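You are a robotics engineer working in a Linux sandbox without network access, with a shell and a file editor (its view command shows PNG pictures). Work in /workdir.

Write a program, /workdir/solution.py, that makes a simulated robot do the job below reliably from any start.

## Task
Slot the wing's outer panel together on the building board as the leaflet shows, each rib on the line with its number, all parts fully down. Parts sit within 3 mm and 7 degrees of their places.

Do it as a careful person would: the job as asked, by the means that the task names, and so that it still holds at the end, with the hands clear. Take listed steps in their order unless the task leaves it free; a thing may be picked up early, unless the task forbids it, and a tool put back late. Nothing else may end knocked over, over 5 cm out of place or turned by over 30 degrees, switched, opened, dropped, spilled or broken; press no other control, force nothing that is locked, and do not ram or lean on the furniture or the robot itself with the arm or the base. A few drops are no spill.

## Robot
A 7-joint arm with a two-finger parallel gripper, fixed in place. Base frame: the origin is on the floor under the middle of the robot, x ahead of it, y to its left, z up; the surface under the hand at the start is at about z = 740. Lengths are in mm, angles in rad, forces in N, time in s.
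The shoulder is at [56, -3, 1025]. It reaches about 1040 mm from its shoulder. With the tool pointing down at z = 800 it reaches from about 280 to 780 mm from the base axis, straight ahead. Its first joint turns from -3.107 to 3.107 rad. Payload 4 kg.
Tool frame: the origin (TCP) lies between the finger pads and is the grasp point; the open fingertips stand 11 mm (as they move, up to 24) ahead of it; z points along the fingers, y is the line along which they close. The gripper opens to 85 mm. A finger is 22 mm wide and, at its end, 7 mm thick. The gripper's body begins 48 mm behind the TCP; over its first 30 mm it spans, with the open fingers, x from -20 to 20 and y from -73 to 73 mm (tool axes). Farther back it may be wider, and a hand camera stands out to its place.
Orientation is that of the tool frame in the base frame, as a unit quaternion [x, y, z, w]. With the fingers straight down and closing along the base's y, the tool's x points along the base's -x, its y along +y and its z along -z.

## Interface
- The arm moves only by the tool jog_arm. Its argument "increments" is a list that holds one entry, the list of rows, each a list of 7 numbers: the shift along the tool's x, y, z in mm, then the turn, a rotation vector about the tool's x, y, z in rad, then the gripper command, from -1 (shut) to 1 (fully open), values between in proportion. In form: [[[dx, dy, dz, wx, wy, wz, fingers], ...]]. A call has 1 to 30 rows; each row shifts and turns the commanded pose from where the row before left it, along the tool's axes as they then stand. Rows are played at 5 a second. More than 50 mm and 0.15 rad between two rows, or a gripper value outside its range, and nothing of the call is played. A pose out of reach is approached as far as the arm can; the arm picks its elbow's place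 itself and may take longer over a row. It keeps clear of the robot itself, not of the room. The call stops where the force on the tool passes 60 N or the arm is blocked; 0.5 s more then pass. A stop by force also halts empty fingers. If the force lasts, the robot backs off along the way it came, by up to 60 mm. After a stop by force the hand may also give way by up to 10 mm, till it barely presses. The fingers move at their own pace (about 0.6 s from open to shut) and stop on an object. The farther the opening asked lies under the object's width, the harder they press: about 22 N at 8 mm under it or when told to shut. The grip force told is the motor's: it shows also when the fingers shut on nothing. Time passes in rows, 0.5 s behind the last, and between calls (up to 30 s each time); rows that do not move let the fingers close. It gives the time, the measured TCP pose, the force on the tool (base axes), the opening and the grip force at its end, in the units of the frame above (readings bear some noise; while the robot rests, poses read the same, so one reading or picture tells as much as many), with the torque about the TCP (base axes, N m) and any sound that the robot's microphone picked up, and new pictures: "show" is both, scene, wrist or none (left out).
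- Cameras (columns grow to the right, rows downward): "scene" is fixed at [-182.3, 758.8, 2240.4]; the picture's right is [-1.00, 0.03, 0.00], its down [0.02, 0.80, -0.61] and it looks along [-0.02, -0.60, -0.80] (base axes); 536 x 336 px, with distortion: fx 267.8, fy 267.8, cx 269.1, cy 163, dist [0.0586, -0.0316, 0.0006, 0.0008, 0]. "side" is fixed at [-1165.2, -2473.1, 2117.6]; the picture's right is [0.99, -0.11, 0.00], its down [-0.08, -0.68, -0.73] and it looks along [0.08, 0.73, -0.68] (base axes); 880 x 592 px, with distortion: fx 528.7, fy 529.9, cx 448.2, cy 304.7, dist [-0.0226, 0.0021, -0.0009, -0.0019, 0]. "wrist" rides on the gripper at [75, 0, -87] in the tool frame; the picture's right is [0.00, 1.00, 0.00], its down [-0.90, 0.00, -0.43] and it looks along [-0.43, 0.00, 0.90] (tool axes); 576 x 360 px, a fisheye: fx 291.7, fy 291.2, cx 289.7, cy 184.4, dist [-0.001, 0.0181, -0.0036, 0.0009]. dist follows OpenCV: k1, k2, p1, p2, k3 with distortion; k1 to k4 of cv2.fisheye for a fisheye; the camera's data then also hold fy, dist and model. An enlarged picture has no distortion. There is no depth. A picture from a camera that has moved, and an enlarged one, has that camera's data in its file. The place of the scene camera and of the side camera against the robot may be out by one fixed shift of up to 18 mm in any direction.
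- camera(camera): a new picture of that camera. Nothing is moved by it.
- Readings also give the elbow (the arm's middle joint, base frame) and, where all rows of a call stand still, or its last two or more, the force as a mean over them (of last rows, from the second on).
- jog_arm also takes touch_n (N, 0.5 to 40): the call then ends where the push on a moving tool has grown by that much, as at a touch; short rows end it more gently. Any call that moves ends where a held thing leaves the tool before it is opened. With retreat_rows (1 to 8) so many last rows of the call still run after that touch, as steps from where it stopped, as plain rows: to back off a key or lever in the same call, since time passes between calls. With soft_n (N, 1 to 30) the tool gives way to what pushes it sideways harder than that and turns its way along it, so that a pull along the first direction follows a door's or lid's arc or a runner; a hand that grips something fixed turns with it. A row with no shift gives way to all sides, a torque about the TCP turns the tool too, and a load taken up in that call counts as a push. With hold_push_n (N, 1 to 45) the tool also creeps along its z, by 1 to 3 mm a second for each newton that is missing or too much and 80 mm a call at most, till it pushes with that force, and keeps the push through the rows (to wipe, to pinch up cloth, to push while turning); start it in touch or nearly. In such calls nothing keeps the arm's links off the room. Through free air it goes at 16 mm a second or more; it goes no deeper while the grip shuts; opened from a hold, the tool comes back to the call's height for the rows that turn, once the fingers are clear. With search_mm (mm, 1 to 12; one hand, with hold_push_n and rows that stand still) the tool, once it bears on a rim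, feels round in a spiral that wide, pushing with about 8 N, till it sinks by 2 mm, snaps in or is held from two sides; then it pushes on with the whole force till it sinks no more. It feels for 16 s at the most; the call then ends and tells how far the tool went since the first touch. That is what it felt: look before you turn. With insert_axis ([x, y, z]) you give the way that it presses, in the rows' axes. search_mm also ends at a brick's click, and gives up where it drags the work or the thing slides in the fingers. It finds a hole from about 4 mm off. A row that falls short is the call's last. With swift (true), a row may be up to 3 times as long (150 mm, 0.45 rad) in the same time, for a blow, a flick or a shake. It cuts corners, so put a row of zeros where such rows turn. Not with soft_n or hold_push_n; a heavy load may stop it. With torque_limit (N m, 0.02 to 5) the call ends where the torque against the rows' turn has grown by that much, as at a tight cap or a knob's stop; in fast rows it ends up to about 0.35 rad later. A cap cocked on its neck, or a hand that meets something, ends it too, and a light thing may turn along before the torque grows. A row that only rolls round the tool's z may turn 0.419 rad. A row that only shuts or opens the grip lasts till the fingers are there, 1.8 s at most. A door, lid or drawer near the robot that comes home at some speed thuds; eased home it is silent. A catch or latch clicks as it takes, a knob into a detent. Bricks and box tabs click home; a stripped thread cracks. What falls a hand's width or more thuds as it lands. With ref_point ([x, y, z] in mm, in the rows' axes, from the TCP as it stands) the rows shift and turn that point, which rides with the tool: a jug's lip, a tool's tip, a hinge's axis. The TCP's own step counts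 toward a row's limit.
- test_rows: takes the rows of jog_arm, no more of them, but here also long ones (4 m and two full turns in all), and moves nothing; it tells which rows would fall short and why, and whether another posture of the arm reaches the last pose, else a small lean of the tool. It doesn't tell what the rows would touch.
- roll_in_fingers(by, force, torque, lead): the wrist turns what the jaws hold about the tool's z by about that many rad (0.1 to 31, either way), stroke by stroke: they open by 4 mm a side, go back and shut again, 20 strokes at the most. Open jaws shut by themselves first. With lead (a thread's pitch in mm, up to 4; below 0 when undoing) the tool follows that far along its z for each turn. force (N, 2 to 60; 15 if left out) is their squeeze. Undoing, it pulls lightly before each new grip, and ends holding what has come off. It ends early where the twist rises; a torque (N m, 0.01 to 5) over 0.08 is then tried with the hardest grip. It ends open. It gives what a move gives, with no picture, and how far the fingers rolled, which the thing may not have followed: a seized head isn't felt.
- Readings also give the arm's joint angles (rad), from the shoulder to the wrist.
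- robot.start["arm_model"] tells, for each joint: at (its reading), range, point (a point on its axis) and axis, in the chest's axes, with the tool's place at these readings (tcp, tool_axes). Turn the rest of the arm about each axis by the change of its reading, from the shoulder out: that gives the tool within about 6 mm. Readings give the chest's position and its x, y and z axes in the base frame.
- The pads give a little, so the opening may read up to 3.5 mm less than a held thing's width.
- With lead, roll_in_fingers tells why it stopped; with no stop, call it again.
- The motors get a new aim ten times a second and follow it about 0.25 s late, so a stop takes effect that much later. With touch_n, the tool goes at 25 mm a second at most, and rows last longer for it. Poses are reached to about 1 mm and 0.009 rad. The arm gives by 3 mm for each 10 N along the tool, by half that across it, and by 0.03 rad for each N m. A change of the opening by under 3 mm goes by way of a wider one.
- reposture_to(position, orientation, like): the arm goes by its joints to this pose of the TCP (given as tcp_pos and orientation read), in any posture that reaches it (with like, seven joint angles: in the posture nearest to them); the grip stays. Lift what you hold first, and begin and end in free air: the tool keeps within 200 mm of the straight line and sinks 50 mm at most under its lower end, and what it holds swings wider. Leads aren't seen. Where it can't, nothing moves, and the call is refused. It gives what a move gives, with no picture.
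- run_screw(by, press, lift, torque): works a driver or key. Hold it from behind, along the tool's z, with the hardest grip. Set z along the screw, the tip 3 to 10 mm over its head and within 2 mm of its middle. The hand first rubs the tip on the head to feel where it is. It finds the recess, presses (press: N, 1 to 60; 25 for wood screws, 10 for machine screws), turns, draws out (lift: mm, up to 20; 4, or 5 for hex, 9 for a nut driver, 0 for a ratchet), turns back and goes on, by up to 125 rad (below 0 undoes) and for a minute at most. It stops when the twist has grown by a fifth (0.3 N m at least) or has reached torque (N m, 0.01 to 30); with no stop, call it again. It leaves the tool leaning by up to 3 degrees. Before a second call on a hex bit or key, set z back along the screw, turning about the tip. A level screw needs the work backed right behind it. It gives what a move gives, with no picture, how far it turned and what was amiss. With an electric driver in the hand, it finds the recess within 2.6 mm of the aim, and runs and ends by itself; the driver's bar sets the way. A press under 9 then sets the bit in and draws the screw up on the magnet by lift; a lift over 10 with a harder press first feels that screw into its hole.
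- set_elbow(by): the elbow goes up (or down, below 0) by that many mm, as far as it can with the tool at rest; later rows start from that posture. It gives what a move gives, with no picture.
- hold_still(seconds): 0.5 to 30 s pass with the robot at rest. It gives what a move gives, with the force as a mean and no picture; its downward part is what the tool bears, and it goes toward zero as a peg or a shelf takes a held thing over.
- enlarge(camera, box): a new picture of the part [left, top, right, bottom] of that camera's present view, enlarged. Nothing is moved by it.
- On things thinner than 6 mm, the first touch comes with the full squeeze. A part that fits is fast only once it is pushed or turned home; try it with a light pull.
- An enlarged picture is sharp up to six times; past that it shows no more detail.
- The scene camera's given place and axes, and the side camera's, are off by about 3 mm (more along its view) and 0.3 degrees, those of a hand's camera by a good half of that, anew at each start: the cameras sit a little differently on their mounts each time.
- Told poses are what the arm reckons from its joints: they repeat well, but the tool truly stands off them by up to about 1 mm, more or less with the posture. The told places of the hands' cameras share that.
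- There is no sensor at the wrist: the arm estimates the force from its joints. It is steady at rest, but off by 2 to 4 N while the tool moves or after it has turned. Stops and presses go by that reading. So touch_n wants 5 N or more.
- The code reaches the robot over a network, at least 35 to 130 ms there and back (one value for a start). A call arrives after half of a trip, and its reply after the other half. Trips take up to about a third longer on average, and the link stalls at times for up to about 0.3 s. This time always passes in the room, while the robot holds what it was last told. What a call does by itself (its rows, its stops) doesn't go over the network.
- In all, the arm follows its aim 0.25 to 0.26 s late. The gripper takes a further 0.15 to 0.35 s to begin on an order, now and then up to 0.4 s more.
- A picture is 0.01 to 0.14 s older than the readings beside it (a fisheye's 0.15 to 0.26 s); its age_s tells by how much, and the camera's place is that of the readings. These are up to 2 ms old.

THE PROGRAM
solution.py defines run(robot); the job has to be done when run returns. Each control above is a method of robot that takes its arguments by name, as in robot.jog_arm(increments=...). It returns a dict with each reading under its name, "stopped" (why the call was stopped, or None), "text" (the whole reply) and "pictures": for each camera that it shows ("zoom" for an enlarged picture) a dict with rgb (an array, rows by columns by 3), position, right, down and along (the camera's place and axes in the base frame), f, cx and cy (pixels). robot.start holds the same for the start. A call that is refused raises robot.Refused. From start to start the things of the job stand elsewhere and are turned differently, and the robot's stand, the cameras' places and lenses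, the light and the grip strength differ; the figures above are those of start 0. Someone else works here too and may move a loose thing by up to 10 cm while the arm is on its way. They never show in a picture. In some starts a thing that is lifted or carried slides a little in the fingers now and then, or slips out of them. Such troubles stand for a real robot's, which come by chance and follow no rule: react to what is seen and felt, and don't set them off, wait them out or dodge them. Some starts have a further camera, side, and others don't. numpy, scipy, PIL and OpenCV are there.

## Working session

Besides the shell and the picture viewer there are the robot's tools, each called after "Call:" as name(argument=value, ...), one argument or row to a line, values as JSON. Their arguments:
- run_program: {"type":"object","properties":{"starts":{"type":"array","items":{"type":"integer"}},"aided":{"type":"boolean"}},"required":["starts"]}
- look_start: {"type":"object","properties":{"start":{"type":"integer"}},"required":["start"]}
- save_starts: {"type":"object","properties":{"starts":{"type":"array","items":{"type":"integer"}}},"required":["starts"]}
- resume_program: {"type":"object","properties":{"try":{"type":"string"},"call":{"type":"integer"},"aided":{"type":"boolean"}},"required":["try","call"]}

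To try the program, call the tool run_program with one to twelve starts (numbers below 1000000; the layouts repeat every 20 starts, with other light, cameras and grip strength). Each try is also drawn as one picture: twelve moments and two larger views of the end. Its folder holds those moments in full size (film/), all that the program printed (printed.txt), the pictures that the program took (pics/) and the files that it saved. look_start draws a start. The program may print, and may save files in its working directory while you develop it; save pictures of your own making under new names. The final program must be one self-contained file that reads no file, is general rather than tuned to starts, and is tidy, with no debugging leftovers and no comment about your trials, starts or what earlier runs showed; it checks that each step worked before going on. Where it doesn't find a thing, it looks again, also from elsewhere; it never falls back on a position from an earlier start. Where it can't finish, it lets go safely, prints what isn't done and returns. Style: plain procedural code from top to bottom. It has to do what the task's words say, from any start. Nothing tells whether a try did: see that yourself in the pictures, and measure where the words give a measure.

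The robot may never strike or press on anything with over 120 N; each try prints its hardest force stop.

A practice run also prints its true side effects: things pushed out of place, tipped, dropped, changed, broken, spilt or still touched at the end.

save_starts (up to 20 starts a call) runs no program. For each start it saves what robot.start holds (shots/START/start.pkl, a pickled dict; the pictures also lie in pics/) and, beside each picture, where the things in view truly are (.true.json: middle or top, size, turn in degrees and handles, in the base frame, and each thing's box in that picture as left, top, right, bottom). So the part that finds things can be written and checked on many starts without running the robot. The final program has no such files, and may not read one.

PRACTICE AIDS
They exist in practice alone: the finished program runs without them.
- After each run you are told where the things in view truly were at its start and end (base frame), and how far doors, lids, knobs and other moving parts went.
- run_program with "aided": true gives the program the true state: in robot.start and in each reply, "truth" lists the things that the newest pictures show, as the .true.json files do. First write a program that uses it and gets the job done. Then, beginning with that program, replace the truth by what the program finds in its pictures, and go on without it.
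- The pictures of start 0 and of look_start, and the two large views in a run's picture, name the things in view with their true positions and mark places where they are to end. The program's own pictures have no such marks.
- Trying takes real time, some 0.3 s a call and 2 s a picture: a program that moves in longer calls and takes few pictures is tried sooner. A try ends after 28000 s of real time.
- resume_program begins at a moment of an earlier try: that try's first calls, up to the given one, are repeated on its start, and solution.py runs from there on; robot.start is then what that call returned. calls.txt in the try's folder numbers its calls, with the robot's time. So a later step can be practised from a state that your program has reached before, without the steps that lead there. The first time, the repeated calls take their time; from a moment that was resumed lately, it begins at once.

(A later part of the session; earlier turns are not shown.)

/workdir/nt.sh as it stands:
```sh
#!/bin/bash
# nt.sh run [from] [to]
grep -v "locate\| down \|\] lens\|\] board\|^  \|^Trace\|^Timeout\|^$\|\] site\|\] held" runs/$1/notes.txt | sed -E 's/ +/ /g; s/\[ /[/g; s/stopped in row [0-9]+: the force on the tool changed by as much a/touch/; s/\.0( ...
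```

```bash
cd /workdir && cat src/g_job.py
```

```text
# ---------------------------------------------------------------- handling the parts

NUDGES = ((0, -1), (0, 1), (-0.8, 0), (0.8, 0), (0, -2), (0, 2), (-1.7, 0), (1.7, 0), (0, 0))  # on the board
DOWN = 1.8  # a part counts as seated when the arm tells that it is less high than this
TIME_LIMIT = 1500
FLANK = ((0, 7, 12, 38, 86), (7.5, 9, 15, 20, 60))  # heights over a fingertip, and how thick the finger is there


def home_of(cell, part):
    return cell["board"]["pose"] @ part["home"]


def height_over(cell, target):
    return cell["tool"][2, 3] - target[2, 3]


def holding(cell):
    return abs(cell["reading"]["finger_gap"] - cell["load"]) < 1.2 + 0.15 * cell["load"]


def close_on(cell, width):
    cell["load"] = width
    play(cell, [], gap=max(0, width - 10), rest=4)
    return holding(cell)


def let_go(cell):
    play(cell, [], gap=max(cell["load"], cell["reading"]["finger_gap"]) + 6, rest=4)
    move(cell, cell["aim"] @ frame((0, 0, -35)), pace=15)


def abandon(cell, part, held):
    """Gives up carrying a part. If it is still between the fingers, it is lowered till it touches something."""
    still_held = cell["reading"]["finger_gap"] > cell["gap"] + 1.5
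    if still_held:
        move(cell, raised(cell["aim"], TABLE + 26 - cell["aim"][2, 3]), pace=5, touch_n=7)
    was, now = (place_of(part["model"], pose) for pose in (part["pose"], cell["tool"] @ held))
    if norm((now - was)[:2]) > 10:
        spot = now if still_held else (was + now) / 2
        part["pose"] = pose_at(part["model"], (*spot[:2], TABLE + 20, now[3], 0, 0))
    let_go(cell)


def scenery(cell, part):
    """The models and poses of the board, the racks and all the other parts."""
    board = cell["board"]
    return [*shapes(cell, [part]), (board["model"]["slab"], board["pose"]),
            *((rack_shape(rack), cell["racks"][rack]) for rack in RACK_BLOCKS)]


def surfaces(solids):
    """Points all over the (model, pose) solids."""
    return np.concatenate([moved(pose, model[kind][:, 0]) for model, pose in solids for kind in ("skin", "edges")])


def sequel(part, station, skew):
    """What to do with a part that is pinched at this station and rolled by skew in the fingers, and at what cost."""
    model, (along, _, _, _, tip, crosswise) = part["model"], twist(station)
    off_grip, off_balance = abs(along - part["grip"][1]), abs(along - model["balance"])
    askew = 4 * np.sin(2 * skew) ** 2
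    if abs(tip) > 0.1:
        return lay_out, askew + 3 + 4 * abs(tip) + 20 * abs(skew)
    if abs(crosswise) > 0.1:
        return put_back, askew + 3
    if abs(skew) < 0.65:
        ready = off_grip < 7 and pads_square(model, skew)
        return (place, askew + off_grip / 15) if ready else (put_back, askew + 2 + off_grip / 30)
    if not slender(model):
        return lay_out, 2 + 6 * abs(skew) + off_balance / 30
    if 1.05 < abs(skew) < 2.1 and off_balance < 7:
        return stand_up, askew + 2 + off_balance / 15
    return lay_out, askew + 5 + off_balance / 30


def pads_square(model, skew):
    """Whether the pads come to lie flat on the sides of a part that is rolled by skew between them."""
    return abs(np.tan(skew)) < 1 if slender(model) else abs(skew) < 0.16


def stations(part):
    """Frames on a part along whose y the fingers may close.

    The tray may also be taken by its ends, and the servo when it has tipped over onto one of its own.
    """
    (length, width, _), middle = part["model"]["size"], part["model"]["middle"]
    if width > 30:
        options = [frame(turn=(0, 0, yaw)) @ frame((x, 0, 0)) for yaw in (0, np.pi / 2) for x in (0, -10, 10, -18, 18)]
    elif length < 40:
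        options = [turn_about(middle, (0, tip, 0)) for tip in np.linspace(-2.2, 2.2, 23)]
    else:
        options = [frame((x, 0, 0)) for x in part["grip"][1] + np.arange(-190, 191, 5)
                   if abs(x - middle[0]) < length / 2 - 3]
    return [station for station in options if abs((part["pose"] @ station)[2, 0]) < 0.45]


def wariness(part, spot):
    """The cost of going back to near where the fingers have already been."""
    return sum(10 * np.exp(-norm(spot[:2] - snag) ** 2 / 900) for snag in part["snags"])


def free_pinches(cell, part, pose):
    """The ways to take a part in this pose that leave the fingers room, when things lie out of order.

    Each is a cost, the frame on the part that the fingertips go to, the width, the opening to come with,
    and the sequel. Unless the pads turn a slender part square to them, they must get past its widest points.
    """
    model, (width, _, z) = part["model"], part["grip"]
    clouds = surfaces([(model, np.eye(4))]), moved(inv(pose), surfaces(scenery(cell, part)))
    hovers = [upright((0, 0, 0), 0, pitch) @ frame((0, 0, -55)) for pitch in np.linspace(-0.3, 0.3, 5)]
    for station in stations(part):
        own, around = (cloud[abs((cloud - station[:3, 3]) @ station[:3, 0]) < 12.5] for cloud in clouds)
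        for lean in np.linspace(-0.6, 0.6, 13):
            skew = wrapped(place_of(model, pose @ station)[5] - lean)
            then, effort = sequel(part, station, skew)
            turned = station @ frame(turn=(-skew, 0, 0))
            near = moved(inv(turned), own)
            if not slender(model) and abs(np.sin(skew)) > 0.9:  # a wedge that stands on edge is taken by its upper part
                near = near[near[:, 2] > near[:, 2].max() - 15]
            (_, left, bottom), (_, right, top) = near.min(0), near.max(0)
            squares = pads_square(model, skew) and station[1, 1] > 0.5
            widest = min(near[abs(near[:, 1] - side) < 1, 2].max() for side in (left, right))
            least = 0 if squares and slender(model) else top - widest + part["catch"]
            depth = max(7, top - bottom - z, least) if abs(skew) < 0.65 else min(14, top - bottom)
            crown = turned @ frame((0, (left + right) / 2, top))
            spot, points = (pose @ crown)[:3, 3], moved(inv(crown), around)
            strain = min(abs(overreach(pose @ crown @ frame((0, 0, -depth)) @ hover)) for hover in hovers)
            effort += 3 * abs(lean) + wariness(part, spot)
            gap, asides = width if squares else right - left, abs(points[:, 1])
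            for bite, spare in itertools.product(np.clip((5, 10, depth), least, depth), (6, 3)):
                opening, heights = right - left + spare, points[:, 2] + bite
                flanks = opening / 2 + np.interp(heights, *FLANK)
                sunk = TABLE - spot[2] + bite * np.cos(lean) + (opening / 2 + 7) * abs(np.sin(lean))
                overlap, graze = (heights[(asides > gap / 2 - 2) & (asides < limit)].max(initial=max(0, sunk - 1))
                                  for limit in (flanks - 1.5, flanks))
                if overlap < min(6 if squares else 2, bite - max(least - 0.45 * part["catch"], 2 * squares)) and strain < 12:
                    cost = effort + strain + 2 * graze + 4 * (graze > overlap + 1) + 5 * (1 - bite / depth) - spare / 3
                    yield cost, crown @ frame((0, 0, -bite)), gap, opening, then


def awkwardness(poses):
    """How ill these poses of the tool suit the arm's reach and the turn of its wrist."""
    return sum(abs(overreach(raised(pose, 30))) for pose in poses) + 20 * max(abs(to_polar(pose)[3]) for pose in poses)


def choose_grasp(pinch, width, places):
    """The tool's pose on a part, leaning as little as the reach to these places of the part allows."""
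    options = []
    for yaw, pitch in itertools.product((0, np.pi), np.arange(-0.3, 0.31, 0.02)):
        grasp = pinch @ upright((0, 0, 0), yaw, pitch) @ frame((0, 0, -finger_reach(width)))
        options.append((awkwardness([pose @ grasp for pose in places]) + 150 * abs(pitch), grasp))
    return min(options, key=lambda option: option[0])[1]


def squared(held, point):
    """A part's pose in the tool's frame once the pads have shut flat on its sides, at this point of it."""
    along, across = unit(held[:3, 0] * (1, 0, 1)), (0, np.sign(held[1, 1]), 0)
    turn = Rotation.from_matrix(np.c_[along, across, np.cross(along, across)]).as_rotvec()
    return frame(moved(held, point) * (1, 0, 1), turn) @ frame(-point)


def fingertips(part, held):
    """Where the fingertips are on a part that is held by its sides."""
    return moved(inv(held), (0, 0, finger_reach(part["grip"][0])))


def usual_pinch(part):
    width, x, z = part["grip"]
    return frame((x, 0, z)), width, width + 6


def pick(cell, part, pinch, width, opening, then):
    """Takes hold of a part. Gives its pose in the tool's frame, or None, and what to do with it."""
    model, thickness, places = part["model"], part["grip"][0], [part["pose"]]
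    if then is place:
        places.append(home_of(cell, part) @ frame(pinch[:3, 3]) @ inv(pinch))
    target = part["pose"] @ choose_grasp(pinch, width, places)
    hover = target @ frame((0, 0, -35))
    if not move(cell, hover, gap=opening):
        tidy_posture(cell, 0)
        if not go_high(cell, hover):
            return None, None
    for _ in range(2):
        if move(cell, target, pace=5, touch_n=12):
            break
    note("grasp", tw(inv(target) @ cell["tool"])[:3], then.__name__, twist(pinch)[:4], opening)
    if height_over(cell, target) < (2.5 if part["rack"] else 5):
        caught, held = close_on(cell, width), inv(cell["tool"]) @ part["pose"]
        if caught:
            return squared(held, pinch[:3, 3] * (1, 0, 1)) if width == thickness else held, then
        if slender(model) and width != thickness and close_on(cell, thickness):  # the pads have reared it up
            note("reared", held[2, 2])
            lower_edge = np.array([pinch[0, 3], 0, model["size"][2] * (held[2, 2] > 0)])
            return squared(held, lower_edge), lay_out if held[2, 2] > 0 else put_back
    note("missed", cell["reading"]["finger_gap"])
    play(cell, [], gap=opening, rest=4)
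    move(cell, target @ frame((0, 0, -45)), pace=15)
    return None, None


def carry(cell, target):
    """Lifts the held part clear and takes it to the target. True if it has got there."""
    move(cell, raised(cell["aim"], 30), pace=10)
    if holding(cell) and not go_high(cell, target) and holding(cell):
        tidy_posture(cell, 0)
        go_high(cell, target)
    return holding(cell) and norm((cell["tool"] - target)[:3, 3]) < 4


def lower(cell, aim):
    """Steps down towards the aim till the arm lags behind, which means that it bears on something."""
    while True:
        level = max(height_over(cell, aim) - 4.5, -3.5)
        free = move(cell, raised(aim, level), pace=5)
        if not free or height_over(cell, aim) - level > 2.2 or level == -3.5:
            note(" down", level, tw(inv(aim) @ cell["tool"]), cell["reading"]["contact_force"])
            return height_over(cell, aim)


def seat(cell, target):
    """Lowers the held part. Where it meets something, it is lifted and tried a little aside. Gives its height."""
    aim = target
    height = lowest = lower(cell, aim)
    for nudge in NUDGES:
        if height <= DOWN or not holding(cell):
            break
        lifted, aim = raised(aim, height + 2), frame(cell["board"]["pose"][:3, :2] @ nudge) @ target
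        move(cell, lifted, lifted, raised(aim, height + 1.5))
        height = lower(cell, aim)
        if height < lowest - 1.5:
            target, lowest = aim, height
    move(cell, raised(aim, height - 0.5))
    return height


def change_bay(cell, part):
    """Gives a rib the empty bay that is farthest from any other loose part."""
    def room(other):
        return min((norm((other["stand"] - loose["pose"])[:2] @ (25, 0, 0, 1))
                    for loose in contents(cell, None) if loose is not part), default=0)

    other = max([part, *(rib for rib in contents(cell, "board")[1:] if rib["store"] == "ribs")], key=room)
    part["stand"], other["stand"] = other["stand"], part["stand"]


def put_back(cell, part, held):
    """Stands the held part in its rack."""
    if part["store"] == "ribs":
        change_bay(cell, part)
    target = raised(part["stand"], max(0, -fingertips(part, held)[2])) @ inv(held)
    if carry(cell, reachable(raised(target, 35))):
        seat(cell, reachable(target))
        note("put back", height_over(cell, target))
        part["pose"] = part["stand"]
        let_go(cell)
    else:
        abandon(cell, part, held)


def within_lean(model, pose, held):
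    """The pose nearest to this one that the hand can lean far enough to give a held part, down to the same level."""
    fingers, middle = (pose @ inv(held))[:3, 2], moved(pose, model["middle"])
    excess = max(0, np.arctan2(norm(fingers[:2]), -fingers[2]) - 0.7)
    axis = np.cross(fingers, (0, 0, -1)) @ pose[:3, :3] * (model["size"][0], 30, 30)  # a long part is rolled, not tipped
    tilted = pose @ turn_about(model["middle"], excess * unit(axis))
    tilted = lean_to_reach(raised(tilted @ inv(held), 20), middle) @ tilted
    return raised(tilted, moved(pose, model["corners"])[:, 2].min() - moved(tilted, model["corners"])[:, 2].min())


def lay_out(cell, part, held):
    """Lays the held part where there is room to take it better, so that it tumbles flat or onto its foot.

    That is the middle of the board for the two lower spars, their own bays for the other strips, and else the spine.
    """
    model, rack = part["model"], cell["racks"]["strips"]
    flat = slender(model) and (abs(held[2, 1]) > 0.3 or held[2, 2] > 0.9)
    site, turns = rack @ frame(SPINE), (0, np.pi)
    if part["store"] == "strips":
        site, turns = cell["board"]["pose"] @ frame((0, REAR / 2, 0)) if flat else part["stand"], (0,)
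    poses = [pose_at(model, (*moved(site, (0, 0, model["size"][1 if flat else 2] / 2)), heading(site[:3, 0]) + turn, 0, roll))
             for turn in turns for roll in ((-np.pi / 2, np.pi / 2) if flat else (0,))]
    options = [(pose, within_lean(model, pose, held)) for pose in poses]
    _, pose = min(options, key=lambda pair: 100 * norm(twist(inv(pair[0]) @ pair[1])[3:]) + awkwardness([pair[1] @ inv(held)]))
    target = pose @ inv(held)
    if carry(cell, reachable(raised(target, 40))):
        move(cell, raised(target, lower(cell, target) + 1))
        note("laid", height_over(cell, target), *place_of(model, pose)[4:])
        part["pose"] = pose
        let_go(cell)
    else:
        abandon(cell, part, held)


def draw_back_rack(cell, part):
    """Draws the strips' rack back a little, by the last strip in it, if a part lies between it and the board."""
    rack, cap = cell["racks"]["strips"], cell["parts"][-1]
    x, y, _ = moved(inv(rack) @ part["pose"], part["model"]["middle"])
    edge = moved(inv(rack) @ cell["board"]["pose"], (0, -64, 0))[1]
    if not (cap["rack"] == "strips" and abs(x) < 200 and 122 < y < edge < 172 and find(cell, cap)):
        return False
    if pick(cell, cap, *usual_pinch(cap), put_back)[0] is None:
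        return False
    before = cell["tool"]
    move(cell, frame(max(-33, edge - 190) * rack[:3, 1]) @ cell["aim"], pace=3, touch_n=25)
    note("drawn", edge, (cell["tool"] - before)[:3, 3])
    shift_rack(cell, "strips", frame((cell["tool"] - before)[:3, 3] * (1, 1, 0)))
    let_go(cell)
    find(cell, cap)
    return True


def hemmed_in(cell, part):
    """Whether a part lies against ribs that are still in their rack, and so may come free as they go."""
    middle = moved(part["pose"], part["model"]["middle"])
    return any(abs(moved(inv(rib["pose"]), middle)[1]) < 30 for rib in contents(cell, "ribs") if part["store"] == "ribs")


def end_pushes(cell, part):
    """The ways to push a long strip along by one end, so that it can then be taken by the other.

    Each is a cost, a frame in which the shut fingertips meet the strip, how far they go along its x,
    and the side on which there is more room.
    """
    model, pose, solids = part["model"], part["pose"], scenery(cell, part)
    clouds, core = (surfaces(solids), surfaces([(model, pose)])), model["skin"][:, 0].mean(0)
    for way, shift in itertools.product((-1, 1), (30, 50, 70)):
        tail, head = moved(pose, core + np.outer((-way, way), (model["size"][0] / 2, 0, 0)))
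        track = frame(tail, (0, 0, heading(head - tail)))
        slide = frame(shift * track[:3, 0])
        blocked = hidden(head[None], moved(slide, head), solids)[0]
        effort = 60 if blocked else min((pinch[0] for pinch in free_pinches(cell, part, slide @ pose)), default=60)
        around, own = (moved(inv(track), cloud) for cloud in clouds)
        around, own = around[(around[:, 0] > -33) & (around[:, 0] < shift + 3)], own[own[:, 0] < 5]
        for aside in range(-12, 13, 3):
            floor, crest = ((points[:, 2] - np.interp(abs(points[:, 1] - aside) + margin, *FLANK[::-1]))
                            .max(initial=TABLE - tail[2]) for points, margin in ((around, -1), (own, 2)))
            if crest - floor > 3.5:
                cost = effort + shift / 5 + abs(aside) / 6 - 2 * min(crest - floor, 7)
                yield cost, track @ frame((0, aside, max(floor + 1.2, crest - 7))), shift, np.sign(aside + 0.1)


def push_along(cell, part):
    """Pushes a long strip along till one of its ends stands free. False if the fingers can't get at an end.

    If it comes up against something, its near end is worked up and aside instead.
    """
    pushes = list(end_pushes(cell, part)) if part["store"] == "strips" else []
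    if not pushes:
        return False
    _, track, shift, side = min(pushes, key=lambda push: push[0] + wariness(part, push[1][:3, 3]))
    target = min((track @ upright((-19, 0, finger_reach(0)), yaw) for yaw in (0, np.pi)),
                 key=lambda pose: awkwardness([pose]))
    target = lean_to_reach(raised(target, 35), track[:3, 3]) @ target
    go_high(cell, raised(target, 35), gap=0)
    target = raised(target, max(0, lower(cell, raised(target, 3.5)) + 3.5))
    move(cell, target, frame((shift + 8) * track[:3, 0]) @ target, pace=5, touch_n=12)
    gone = max(0, (cell["tool"] - target)[:3, 3] @ track[:3, 0] - 8)
    note("drawn", shift, gone, target[2, 3] - track[2, 3] - 24.3)
    part["pose"] = frame(gone * track[:3, 0]) @ part["pose"]
    part["snags"] = [track[:2, 3]]
    if gone < shift - 10:
        move(cell, *(frame(track[:3, :3] @ (2.5, aside, 14)) @ cell["aim"] for aside in (0, 20 * side)), pace=4)
    move(cell, raised(frame(-4 * track[:3, 0]) @ cell["aim"], 35), pace=15)
    return True


def way_out(cell, part):
    """A frame on top of a part that lies flat, and how far along its x the part should slide to leave the fingers room."""
    model, pose, length = part["model"], part["pose"], part["model"]["size"][0]
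    spot = moved(pose, (model["balance"], *model["middle"][1:]))
    track = frame(spot, (0, 0, outward(np.cross(pose[:3, 0], (0, 0, 1)), spot)))
    half, _, top = moved(inv(track) @ pose, model["edges"][abs(model["edges"][:, 0, 0] - model["balance"]) < 8, 0]).max(0)
    x, y, z = moved(inv(track), surfaces(scenery(cell, part))).T
    walls = x[(z > 0) & (abs(y) < (length / 2 if length > 250 else 18))]
    room = {side: min(side * walls[side * walls > 0], default=99) - half for side in (-1, 1)}
    way = max(room, key=room.get)
    shift = min(max(24 - room[-way], 15), (room[way] - min(room[-way], 24)) / 2) if top < 10 else 0
    return raised(track, top), way * shift


def slide_clear(cell, part):
    """Slides a fallen part under the edge of the fingertips to where it can be taken. False if it has no way to go."""
    track, shift = way_out(cell, part)
    spot, way = track[:3, 3], np.sign(shift)
    note("slide", np.array([0, 0, TABLE]), spot, way, shift)
    if abs(shift) < 3:
        return False
    target = track @ upright((0, 0, 0), 0, 0.35 * way) @ frame((11 * way, 0, -finger_reach(0)))
    target = lean_to_reach(raised(target, 35), spot) @ target
    go_high(cell, raised(target, 35), gap=0)
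    height = lower(cell, raised(target, -3)) - 3
    if height < 3:
        pressed, slide = raised(target, height - 2.5), frame(shift * track[:3, 0])
        move(cell, pressed, slide @ pressed, pace=3, touch_n=20)
        part["pose"], part["snags"] = slide @ part["pose"], []
    move(cell, raised(cell["aim"], 35), pace=15)
    for rack in ("strips", "ribs"):  # a rack may have slid along
        for other in contents(cell, rack)[:1]:
            find(cell, other)
    return True


def swing(cell, target):
    """Goes to the target by turning about the wrist."""
    change = twist(inv(cell["aim"] @ frame(WRIST)) @ target @ frame(WRIST))
    return play(cell, [cell["aim"] @ frame(share * change[:3]) @ turn_about(WRIST, share * change[3:])
                       for share in np.linspace(0.05, 1, 20)], rest=1)


def stand_up(cell, part, held):
    """Uprights a part that lay flat and is held by its top and bottom edges, and puts it back in its rack.

    The hand rolls till the part stands on the lower pad, leaning towards the palm. When the fingers
    ease off it lies down on that pad, and they can shut on its sides.
    """
    model, side = part["model"], np.sign(part["pose"][2, 1])
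    _, width, height = model["size"]
    foot = np.array([model["balance"], 0, model["corners"][:, 2].min()])
    level = from_polar(480, to_polar(cell["aim"])[1], TABLE + 330 - SHOULDER[2], 0, 0, 0, 0)
    lean = max(0.22, np.arctan2(width, height) + 0.05, np.arcsin(held[2, 2]) + 0.15)
    if not carry(cell, level):
        abandon(cell, part, held)
        return
    if swing(cell, level @ turn_about(WRIST, (-np.sign(held[1, 2]) * (np.pi / 2 + lean), 0, 0))):
        play(cell, [], gap=np.hypot(width, height) + 3, rest=2)
        close_on(cell, width)
        snap(cell)
    note("flipped", cell["reading"]["finger_gap"], cell["reading"]["joint angles"])
    swing(cell, level)
    cell["load"] = width
    toppled = held @ turn_about(foot + (0, side * width / 2, 0), (-side * np.pi / 2, 0, 0))
    put_back(cell, part, squared(toppled, foot))


# ---------------------------------------------------------------- building the wing

def over_home(part, held, board_pose):
    """The tool's pose that puts the held part home, tipped a little if the arm can't reach it otherwise."""
    width, x, _ = part["grip"]
    lift = max(0, -moved(part["home"], fingertips(part, held))[2])  # the fingertips may touch the board first
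    home = raised(board_pose @ part["home"], lift)
    target = home @ inv(held)
    return lean_to_reach(raised(target, part["entry"]), moved(home, (x, -width / 2, 0))) @ target


def sight_in(cell, part, held):
    """Sees how the part lies in the hand and the board under it. Gives the tool's pose that puts it home, or None."""
    board, (_, x, z) = cell["board"], part["grip"]
    sight = min(105, part["model"]["size"][0] / 2 + 25)
    view = view_of(cell, photograph(cell, moved(cell["tool"], [(-10, -35, 25), (-10, 35, 25), (sight, 0, 25)])))
    slid = [raised(view["tool"] @ held, -slip) for slip in (0, *np.arange(4.5, part["model"]["size"][2] - z - 2, 3))]
    pose, _ = best_fit(part, slid, [view], [], IN_THE_HAND, (x, 0, z))
    note("held", part["name"], tw(inv(view["tool"] @ held) @ pose), _)
    around = [*shapes(cell, [board, part]), (part["model"], pose)]
    site, agreement = fit(board, board["pose"], [view], around, CALIBRATED, moved(part["home"], (x, 0, 0)))
    note("site", tw(inv(board["pose"] @ part["home"]) @ site @ part["home"]), agreement)
    return over_home(part, inv(view["tool"]) @ pose, site) if agreement > 0.45 else None


def place(cell, part, held):
    """Carries the held part to the board and seats it.

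    It is first held over the plain plan beside its place, where its edges show well. A part that feels
    too high from two sightings has likely slid down in the fingers, so it is let go to be looked at.
    """
    inward = np.sign(90 - part["home"][1, 3])
    for aside in ((-20, 12 * inward, 0), (-14, -12 * inward, 0)):
        beside = over_home(part, held, cell["board"]["pose"]) @ frame(aside)
        if not carry(cell, raised(beside, 44 - part["home"][2, 3])):
            trouble(cell, part, "lost")
            abandon(cell, part, held)
            return
        target = sight_in(cell, part, held)
        if target is None:
            put_back(cell, part, held)
            find_board(cell, survey(cell, *FANS[0]))
            return
        move(cell, raised(target, height_over(cell, target)), raised(target, part["entry"]), pace=15)
        part["pose"] = home_of(cell, part)
        height = seat(cell, target) if holding(cell) else 0
        note("seated", part["name"], height)
        if height <= DOWN or not holding(cell):
            break
    let_go(cell)


def ways_to_take(cell, part):
    """The usual pinch while all is in order, else those that are free, with a fresh look at any strip close by."""
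    if not contents(cell, None):
        return [(0, *usual_pinch(part), place)]
    for other in contents(cell, "strips"):
        if not part["rack"] and abs((inv(other["pose"]) @ part["pose"])[1, 3]) < 36:
            examine(cell, other)
    return list(free_pinches(cell, part, part["pose"]))


def install(cell, part):
    """Fits one part, going back to it a few times if it isn't seen to be in its place."""
    for tries_left in range(8, -1, -1):
        tidy_posture(cell)
        before = part["pose"]
        part["lost"] = cell["reading"]["time"] > TIME_LIMIT or not find(cell, part)
        if part["lost"]:
            return
        if lies_at(part["model"], part["pose"], home_of(cell, part)):
            part["pose"], part["rack"] = home_of(cell, part), "board"
        if part["rack"] == "board" or not tries_left:
            return
        if not lies_at(part["model"], part["pose"], before, 8):
            part["snags"] = part["snags"][-1:]
        ways = ways_to_take(cell, part)
        if all(way[0] > 35 for way in ways) or len(part["snags"]) >= 2:
            note("no free pinch")
            stuck = not part["rack"] and not hemmed_in(cell, part)
            if stuck and (draw_back_rack(cell, part) or push_along(cell, part) or slide_clear(cell, part)):
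                continue
            if not ways:
                return
        _, pinch, *how = min(ways, key=lambda way: way[0])
        held, then = pick(cell, part, pinch, *how)
        part["rack"] = None
        if held is None:
            part["snags"].append((part["pose"] @ pinch)[:2, 3])
        else:
            part["snags"] = []
            then(cell, part, held)


def review(cell):
    """Looks over the whole wing once more. The two lower spars hardly show, but the ribs hold them down."""
    board = cell["board"]
    views = [inspect(cell, board["model"], board["pose"] @ frame((x, 0, 0)), pitch, 0, 0)
             for x, pitch in ((-110, 0.1), (-110, 0.6), (110, 0.6), (110, 0.1))]
    for part in cell["parts"][2:]:
        pose, agreement = fit(part, part["pose"], views, shapes(cell, [part]), SET_DOWN)
        note("review", part["name"], tw(inv(part["pose"]) @ pose), agreement, lies_at(part["model"], pose, part["pose"], 4))
        if agreement < 0.45 or not lies_at(part["model"], pose, part["pose"], 4):
            part["rack"] = None


def run(robot):
    steps = kit()
    cell = {"robot": robot, "gap": 85, "load": 0, "lens error": np.eye(4), "parts": sum(steps, []), "racks": {},
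            "board": {"model": building_board(), "paint": RED, "home": np.eye(4), "rack": "board", "pose": None}}
    take_reading(cell, robot.start)
    reset_aim(cell)
    tidy_posture(cell)
    for step in steps if take_stock(cell) else []:
        for _ in range(3):  # a part that has fallen among others may come free once they are gone
            for part in unfitted(step):
                install(cell, part)
        if unfitted(step):
            break
    if not unfitted(cell["parts"]):
        review(cell)
    go_high(cell, reachable(raised(cell["aim"], 60)))
    left = [part["name"] for part in unfitted(cell["parts"])]
    print("Not fitted: " + ", ".join(left) if left else "All parts are in place.")
```

View /workdir/runs/033_start210/film.png

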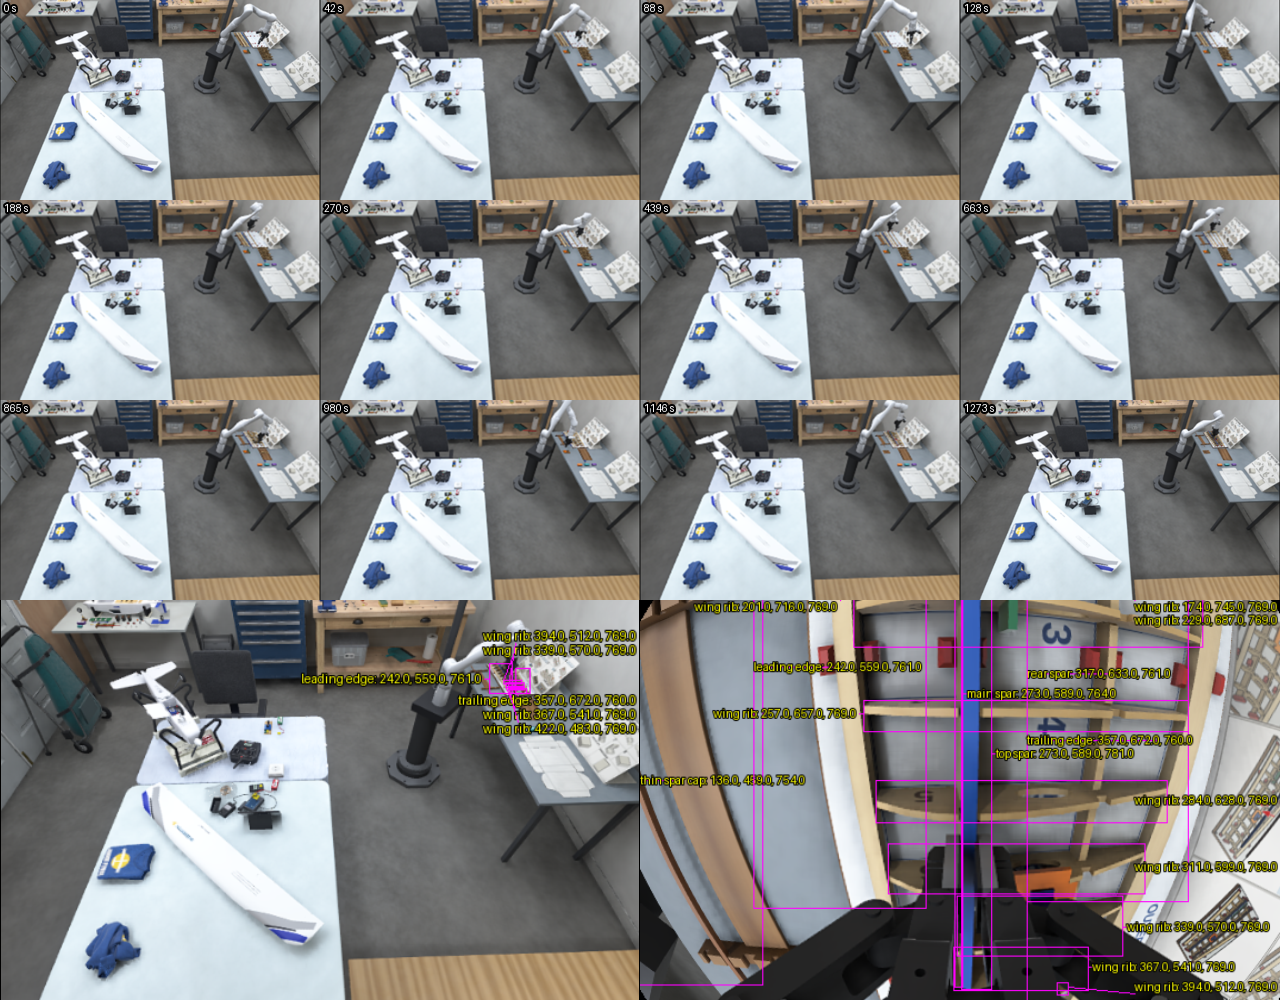

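```bash
cd /workdir && cat src/f_find.py
```

```text
# ---------------------------------------------------------------- finding things

# Freedoms of a fit: along and about a model's x, y and z.
ON_ITS_BASE = (3, 3, 0.7, 0.0005, 0.0005, 0.03)
IN_ITS_RACK = (1.5, 1, 0.5, 0.01, 0.002, 0.02)
SET_DOWN = (1.5, 1, 2, 0.02, 0.02, 0.01)
FALLEN = (1.5, 1, 1.5, 0.1, 0.02, 0.01)
IN_THE_HAND = (2.5, 0.3, 1, 0.01, 0.01, 0.005)
UNCALIBRATED = (2, 2, 3, 0.01, 0.01, 0.01)
CALIBRATED = (0.5, 0.5, 0.3, 0.001, 0.001, 0.002)
FANS = ((440, 0.0), (360, 0.3), (500, -0.3))  # radius and turn of each survey of the table


def things(cell):
    return [cell["board"], *cell["parts"]]


def shapes(cell, but=()):
    """The models and poses of all things whose places are known."""
    return [(thing["model"], thing["pose"]) for thing in things(cell)
            if thing["pose"] is not None and not thing.get("lost") and not any(thing is other for other in but)]


def contents(cell, rack):
    return [thing for thing in things(cell) if thing["rack"] == rack]


def unfitted(parts):
    return [part for part in parts if part["rack"] != "board"]


def survey(cell, radius, turn):
    """Views from above in a fan over the table."""
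    azimuths = np.radians([-35, 0, 35, 70]) + turn
    pictures = []
    for azimuth in azimuths[::-1] if to_polar(cell["aim"])[1] > azimuths.mean() else azimuths:
        go_high(cell, from_polar(radius, azimuth, TABLE + 370 - SHOULDER[2], 0, 0, 0.4, 0), gap=85)
        pictures.append(photograph(cell))
    cell.setdefault("white", white_of(pictures))
    return [view_of(cell, picture) for picture in pictures]


def find_board(cell, views):
    """Finds the board's exact pose, and how the camera sits on the hand, from views all round it."""
    board, pairs = cell["board"], []
    guess, rating = search(board, frame((0, 0, TABLE + 14)), views)
    note("board", rating)
    if rating < 0.1:
        return
    for x, yaw, pitch, distance in ((-60, 1.5, 0, 170), (-70, 0, 0, 170), (20, 0, 0.5, 220),
                                    (110, 0, 0, 170), (100, -1.5, 0, 170), (20, -1.5, 0.5, 200)):
        go_high(cell, vantage(moved(guess, (x, 20, 0)), heading(guess[:3, 1]) + yaw, distance, pitch))
        view = view_of(cell, photograph(cell))
        pose, _ = search(board, guess, [view], shift=6, turn=0.02)
        built = [(part["model"], pose @ part["home"]) for part in contents(cell, "board")[1:]]
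        pose, agreement = fit(board, pose, [view], built, UNCALIBRATED)
        if agreement > 0.4:
            pairs.append((view["eye"], inv(view["eye"]) @ pose))
    if len(pairs) < 4:
        return

    def mismatch(values):
        error, pose = frame(values[:3], values[3:6]), guess @ frame(values[6:9], values[9:])
        gaps = [twist(inv(pose) @ eye @ error @ seen) / (0.3, 0.3, 0.4, 0.0015, 0.0015, 0.001) for eye, seen in pairs]
        return np.r_[np.ravel(gaps), values[:6] / (1.5, 1.5, 2.5, 0.003, 0.003, 0.003), pose[2, :2] / 0.001]

    values = least_squares(mismatch, np.zeros(12), loss="soft_l1", x_scale="jac").x
    note("lens", len(pairs), values * np.tile([1, 1, 1, 1e3, 1e3, 1e3], 2), abs(mismatch(values)).max())
    cell["lens error"] = cell["lens error"] @ frame(values[:3], values[3:6])
    for thing in contents(cell, "board"):
        thing["pose"] = guess @ frame(values[6:9], values[9:]) @ thing["home"]


def locate(cell, thing, pose, views, others, **limits):
    """Finds a thing in the views, then makes sure of it from right above. Gives its pose and that view."""
    model, ruled_out = thing["model"], []
    for _ in range(3):
        guess, rating = search(thing, pose, views, [*others, *ruled_out], **limits)
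        if rating < 0.1:
            break
        for pitch in (0.35, 0.7):  # from right above, glare may wash the paint out
            view = overview(cell, model, guess, 35, pitch)
            found, rating = search(thing, pose, [view], others, **limits)
            found, agreement = fit(thing, found, [view], [], ON_ITS_BASE)
            note("locate", thing.get("name"), twist(found), rating, agreement)
            if rating > 0.25 and agreement > 0.35:
                return found, view
        ruled_out.append((model, guess))
    return None, None


def find_ribs(cell, views):
    """Finds the rack of ribs and tells them apart by their lengths."""
    ribs = contents(cell, "ribs")
    bays = [frame((0, 28 * (k - 4.5), 0)) for k in range(-1, 11)]
    rack = {"model": group((ribs[7]["model"], bay) for bay in bays[1:-1]), "paint": WOOD}
    pose, view = locate(cell, rack, frame((0, 0, TABLE + RACK_HEIGHTS["ribs"])), views, shapes(cell))
    if pose is None:
        return
    clues = cv2.GaussianBlur(clue_map(view, WOOD, []), (0, 0), 1.0)
    options = []
    for turned in (pose, pose @ turn_about(rack["model"]["middle"], (0, 0, np.pi))):
        slides = np.arange(-24, 24, 0.6)
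        shifts = np.array([[*turned[:2, :2] @ (slide, bay[1, 3] + side), 0, 0, 0, 0]
                           for slide in slides for bay in bays for side in (-0.6, 0, 0.6)])
        table = np.array([ratings(top_marks(model, turned, 200), place_of(model, turned) + shifts, [view], [clues])
                          for model in (part["model"] for part in ribs)])
        for slide, scores in zip(slides, table.reshape(10, len(slides), len(bays), 3).max(3).swapaxes(0, 1)):
            pairing = linear_sum_assignment(scores, maximize=True)
            options.append((scores[pairing].mean(), turned @ frame((slide, 0, 0)), pairing[1]))
    _, pose, order = max(options, key=lambda option: option[0])
    for part, k in zip(ribs, order):
        part["pose"] = part["stand"] = pose @ bays[k]
    cell["racks"]["ribs"] = np.mean([part["stand"] for part in ribs], axis=0)


def find_rack(cell, rack, views):
    parts = contents(cell, rack)
    paint = parts[0]["paint"]
    model = group((part["model"], frame((0, part["bay"], 0))) for part in parts if part["paint"] == paint)
    pose, _ = locate(cell, {"model": model, "paint": paint}, frame((0, 0, TABLE + RACK_HEIGHTS[rack])), views, shapes(cell))
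    if pose is not None:
        cell["racks"][rack] = pose
        for part in parts:
            part["pose"] = part["stand"] = pose @ frame((0, part["bay"], 0))


def take_stock(cell):
    """Finds the board and all the parts, surveying the table anew while any is missing."""
    for fan in FANS:
        views = survey(cell, *fan)
        if cell["board"]["pose"] is None:
            find_board(cell, views)
        for rack in RACK_HEIGHTS:
            if cell["board"]["pose"] is None or contents(cell, rack)[0]["pose"] is not None:
                continue
            if rack == "ribs":
                find_ribs(cell, views)
            else:
                find_rack(cell, rack, views)
        if all(part["pose"] is not None for part in cell["parts"]):
            return True
    return False


def shift_rack(cell, rack, change):
    """Keeps up with a rack that has moved: the parts in it, and the places where others stood in it."""
    cell["racks"][rack] = change @ cell["racks"][rack]
    for part in cell["parts"]:
        if part["store"] == rack:
            part["stand"] = change @ part["stand"]
        if part["rack"] == rack:
            part["pose"] = part["stand"]


def follow(cell, part, views):
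    """Finds again a part's rack that has been moved with all that is in it."""
    mates, back = contents(cell, part["rack"]), inv(part["pose"])
    model = group((mate["model"], back @ mate["pose"]) for mate in mates if mate["paint"] == part["paint"])
    pose, _ = locate(cell, {"model": model, "paint": part["paint"]}, part["pose"], views, shapes(cell, mates),
                     shift=300, turn=1.2 if len(mates) > 1 else np.pi)
    if pose is not None:
        shift_rack(cell, part["rack"], pose @ back)
    return pose is not None


def lies_at(model, pose, expected, slack=2.8):
    return norm(moved(pose, model["corners"]) - moved(expected, model["corners"]), axis=1).max() < slack


def lookalikes(cell, part):
    return shapes(cell, [thing for thing in things(cell) if thing is part or thing["paint"] != part["paint"]])


def slender(model):
    return model["size"][2] > 2 * model["size"][1]


def examine(cell, part):
    """Looks closely at where a part should be and, if it is clearly there, takes its exact pose."""
    model, expected = part["model"], part["pose"]
    angles = [(0.1, 0), (0.8, 0)] if model["size"][0] > 250 else [(0.1, 0.3 * (model["size"][0] > 100))]
    views = [inspect(cell, model, expected, pitch, aside, 25) for pitch, aside in angles[:1 if part["rack"] else 2]]
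    nearby, rating = search(part, expected, views, lookalikes(cell, part), shift=6, turn=0.03)
    pose, agreement = best_fit(part, [expected, nearby], views, shapes(cell, [part]),
                               IN_ITS_RACK if part["rack"] else SET_DOWN)
    note("see" if part["rack"] else "check", part["name"], tw(inv(expected) @ pose), rating, agreement, cell["reading"]["time"])
    slack = {None: 2.8, "ribs": 8}.get(part["rack"], 30)  # a rib that is farther off may be its neighbour
    may_roll = not part["rack"] and not slender(model) and model["size"][2] > 7  # and then still looks much the same
    if rating < 0.3 or agreement < (0.72 if may_roll else 0.52) or not lies_at(model, pose, expected, slack):
        return False
    if part["rack"]:
        drift = moved(pose, model["middle"]) - moved(expected, model["middle"])
        shift_rack(cell, part["rack"], frame(drift * (1, 1, 0)))
        part["stand"] = pose
    part["pose"] = pose
    return True


def resting_rolls(model):
    """The sides on which a thing may come to lie. The plain, low ones look alike on all of theirs."""
    return (0, np.pi / 2, -np.pi / 2, np.pi) if model["size"][2] > 7 else (0,)


def teetering(model, pose):
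    """The angle by which a thing is off lying on one of its faces."""
    return np.arccos(min(1, (-model["skin"][:, 1] @ pose[2, :3]).max()))


def likely_poses(cell, part, guess, views):
    """Poses near the guess that suit the views. A long strip may roll over as it falls, but won't swap its ends."""
    model, others = part["model"], lookalikes(cell, part)
    (x, y, _, yaw, _, _), length = place_of(model, guess), model["size"][0]
    yaws = yaw + np.arange(0, 6, np.pi if length > 60 else np.pi / 2)
    tilts = [(0, roll) for roll in resting_rolls(model)]
    if length > 250:
        yaws = yaws[np.cos(yaws - heading(part["pose"][:3, 0])) >= 0]
    if length < 40:
        tilts += itertools.product((-1.2, -0.6, 0.6, 1.2), (0, np.pi))
    found = [search(part, part["pose"], views, others, shift=1, turn=0)]
    found += [search(part, pose_at(model, (x, y, TABLE + 22, yaw, *tilt)), views, others, shift=max(20, length / 8),
                     turn=max(0.25, 20 / length), loose=True) for yaw in yaws for tilt in tilts]
    note("study", part["name"], np.array([rating for _, rating in found]) * 100)
    found.sort(key=lambda result: -result[1])
    return [pose for pose, rating in found[:14] if rating > max(0.3, 0.7 * found[0][1])]


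def rated_fit(part, pose, views, obstacles):
    """A fit of a fallen part, and its merit. A teetering pose is unlikely, but less so for a long strip."""
    pose, agreement = fit(part, fit(part, pose, views, obstacles, FALLEN)[0], views, obstacles, FALLEN)
    doubt = 0.25 if part["model"]["size"][0] < 250 else 0.1
    return pose, agreement, agreement - doubt * teetering(part["model"], pose)


def settle(part, poses, views, obstacles):
    """The best fit of a fallen part from any of the poses. Doubtful fits are tried again from round about them."""
    model, random = part["model"], np.random.default_rng(0)
    crest, swerve = model["corners"][model["corners"][:, 2].argmax()] * (0, 0, 1), 5 / model["size"][0]
    fits = sorted((rated_fit(part, pose, views, obstacles) for pose in poses), key=lambda result: -result[2])
    for rank in (0, 1, 0, 2) * 7:
        if not 0.25 < max((result[2] for result in fits), default=0) < (0.64 if slender(model) else 0.85):
            break
        rank %= len(fits)
        jolt = random.normal(size=6) * (14, 3, 4, 0.3, swerve, 0) * random.integers(2, size=6)
        pose, _ = search(part, fits[rank][0] @ frame(jolt[:3]) @ turn_about(crest, jolt[3:]), views, shift=5, turn=0.02)
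        fits[rank] = max(fits[rank], rated_fit(part, pose, views, obstacles), key=lambda result: result[2])
    return max(fits, key=lambda result: result[2], default=(part["pose"], 0))[:2]


def study(cell, part, guess):
    """Finds how a part lies near the guess, whichever side is up, from three close views.

    What lies there may turn out to be another rib, which is then noted as lying there.
    """
    model = part["model"]
    angles = ((0, 0.2), (0.4, -0.2), (0.8, 0)) if model["size"][0] > 250 else ((0, 0.3), (0, -0.3), (0.6, 0))
    views = [inspect(cell, model, guess, pitch, aside, 50) for pitch, aside in angles]
    pose, agreement = settle(part, likely_poses(cell, part, guess, views), views, shapes(cell, [part]))
    owner = part
    for other in unfitted(cell["parts"]):
        if other["store"] == part["store"] == "ribs" and other is not part and agreement > 0.45:
            claim = fit(other, pose, views, shapes(cell, [part, other]), FALLEN)
            if claim[1] > agreement + 0.03:
                owner, (pose, agreement) = other, claim
    note("studied", place_of(model, pose) * (1, 1, 1, 57.3, 57.3, 57.3), agreement, cell["reading"]["time"])
    note(*["claimed", owner["name"]] if owner is not part else [])
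    if agreement > 0.56:
        owner.update(pose=pose, rack=None, lost=False)
    return agreement > 0.56 and owner is part


def hunt(cell, part, views, distance):
    """Looks for a part that has got loose, up to about this distance from where it was."""
    model, ruled_out = part["model"], []
    x, y = place_of(model, part["pose"])[:2]
    for _ in range(2):
        others = [*shapes(cell, [part]), *ruled_out]
        found = [search(part, pose_at(model, (x, y, TABLE + 22, 0, 0, roll)), views, others, distance, loose=True)
                 for roll in resting_rolls(model)[:3]]
        guess, rating = max(found, key=lambda result: result[1])
        note("hunt", part["name"], place_of(model, guess) * (1, 1, 1, 57.3, 57.3, 57.3), rating)
        if rating < 0.15:
            break
        if study(cell, part, guess):
            return True
        ruled_out.append((model, guess))
    return False


def find(cell, part):
    """Makes sure of where a part is, looking ever more widely if it isn't where it was left."""
    if examine(cell, part) or not part["rack"] and study(cell, part, part["pose"]):
        return True
    trouble(cell, part, "not there")
    for fan, distance in ((None, 150), (FANS[0], 200), (FANS[1], 900)):
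        views = survey(cell, *fan) if fan else [overview(cell, part["model"], part["pose"], 130)]
        if part["rack"] and follow(cell, part, views) and examine(cell, part) or hunt(cell, part, views, distance):
            return True
    return False
```

```bash
cd /workdir && ./nt.sh 033_start210 0 47 2>/dev/null | cut -c1-200; for n in 200 201 202 203 204 205 206 207 208 209 210 211; do echo == $n; grep -h "check top spar\|check thin\|check trailing\|review top\|review thin\|review trail\|lens\|calib" runs/033_start$n/printed.txt | cut -c1-150; done
```

```text
[15] see main spar [-0.1 -0.1 -0.7 -3.9 0.7 -0.3] 0.61 0.66 94.5
[15] grasp [-0.2 0.7 0.4] place [0. 0. 3. 0.] 10
[16] seated main spar 0.84
[18] check main spar [1.1 1.6 1. 10.9 -0.2 -0.4] 0.44 0.68 128.0
[19] see rear spar [0.3 0.7 -0.8 -1.2 0.5 -0.3] 0.71 0.6 139.3
[19] grasp [0.4 -0.2 -2.6] place [0. 0. 2.5 0. ] 10
[19] missed 9.5
[21] check rear spar [0.5 0.6 1.3 -0.3 -4.5 0.2] 0.62 0.67 156.4
[22] see leading edge [0.2 0.2 -0.7 -7.1 -0. -0.2] 0.9 0.95 160.0
[23] see trailing edge [-0.2 -0.3 -0.8 -0.4 0.1 0.1] 0.93 0.98 162.5
[23] grasp [0.5 -0.8 -1.3] put_back [55. 0. 2.5 0. ] 10.02
[23] put back 1.69
[25] check rear spar [0.1 2.1 2.6 -0.8 -4.1 6.5] 0.56 0.67 198.0
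[28] study rear spar [52.2 69.3 45.6 47.7 72.9]
[28] studied [164.1 487.9 757.9 -42.7 -0.1 0. ] 0.68 206.8
[29] see leading edge [-0.2 1. 0.1 0.8 0.1 5.9] 0.58 0.29 217.9
[30] see trailing edge [-0.7 2.1 -0.7 -0.3 0.3 5.8] 1 0.99 220.3
[30] grasp [-0.1 -0.1 -0.9] place [0. -0. 2.5 -0. ] 10.01
[31] seated rear spar 2.42
[32] seated rear spar -1.33
[34] check rear spar [-0.3 0.7 0.6 -19.3 -0.5 0.3] 0.51 0.64 290.6
[35] see leading edge [0.6 0.6 -0.6 -4.7 -0.1 7. ] 0.98 0.96 294.3
[35] grasp [-0.1 0.3 0.7] place [0. 0. 1. 0.] 16
[36] seated leading edge 2.12
[37] seated leading edge 2.31
[39] check leading edge [1.8 1.2 1.4 19.2 1.6 1.3] 0.85 0.81 370.6
[40] see trailing edge [-0.2 0.9 -0.1 -1.8 0. 0.1] 1.03 1 381.0
[40] grasp [1. 0.1 -3.7] place [0. 0. -2. 0.] 28
[40] missed 27.9
[42] check trailing edge [1.3 1.6 3.1 4.8 -1.8 2.3] 0.96 0.85 398.1
[45] study trailing edge [101.2 101.4 73.2 59. 99. ]
[45] studied [185.5 511. 756.1 -42.6 -0.1 1.1] 0.85 406.6
[46] see top spar [0.4 1.3 -0.1 3.5 -0.1 8.4] 0.89 0.87 438.6
[46] grasp [0.4 0.3 -0.7] put_back [55. 0.4 -2.9 0.1] 28.2
[46] put back 0.62
== 200
== 201
== 202
== 203
== 204
== 205
== 206
== 207
== 208
== 209
== 210
== 211
```

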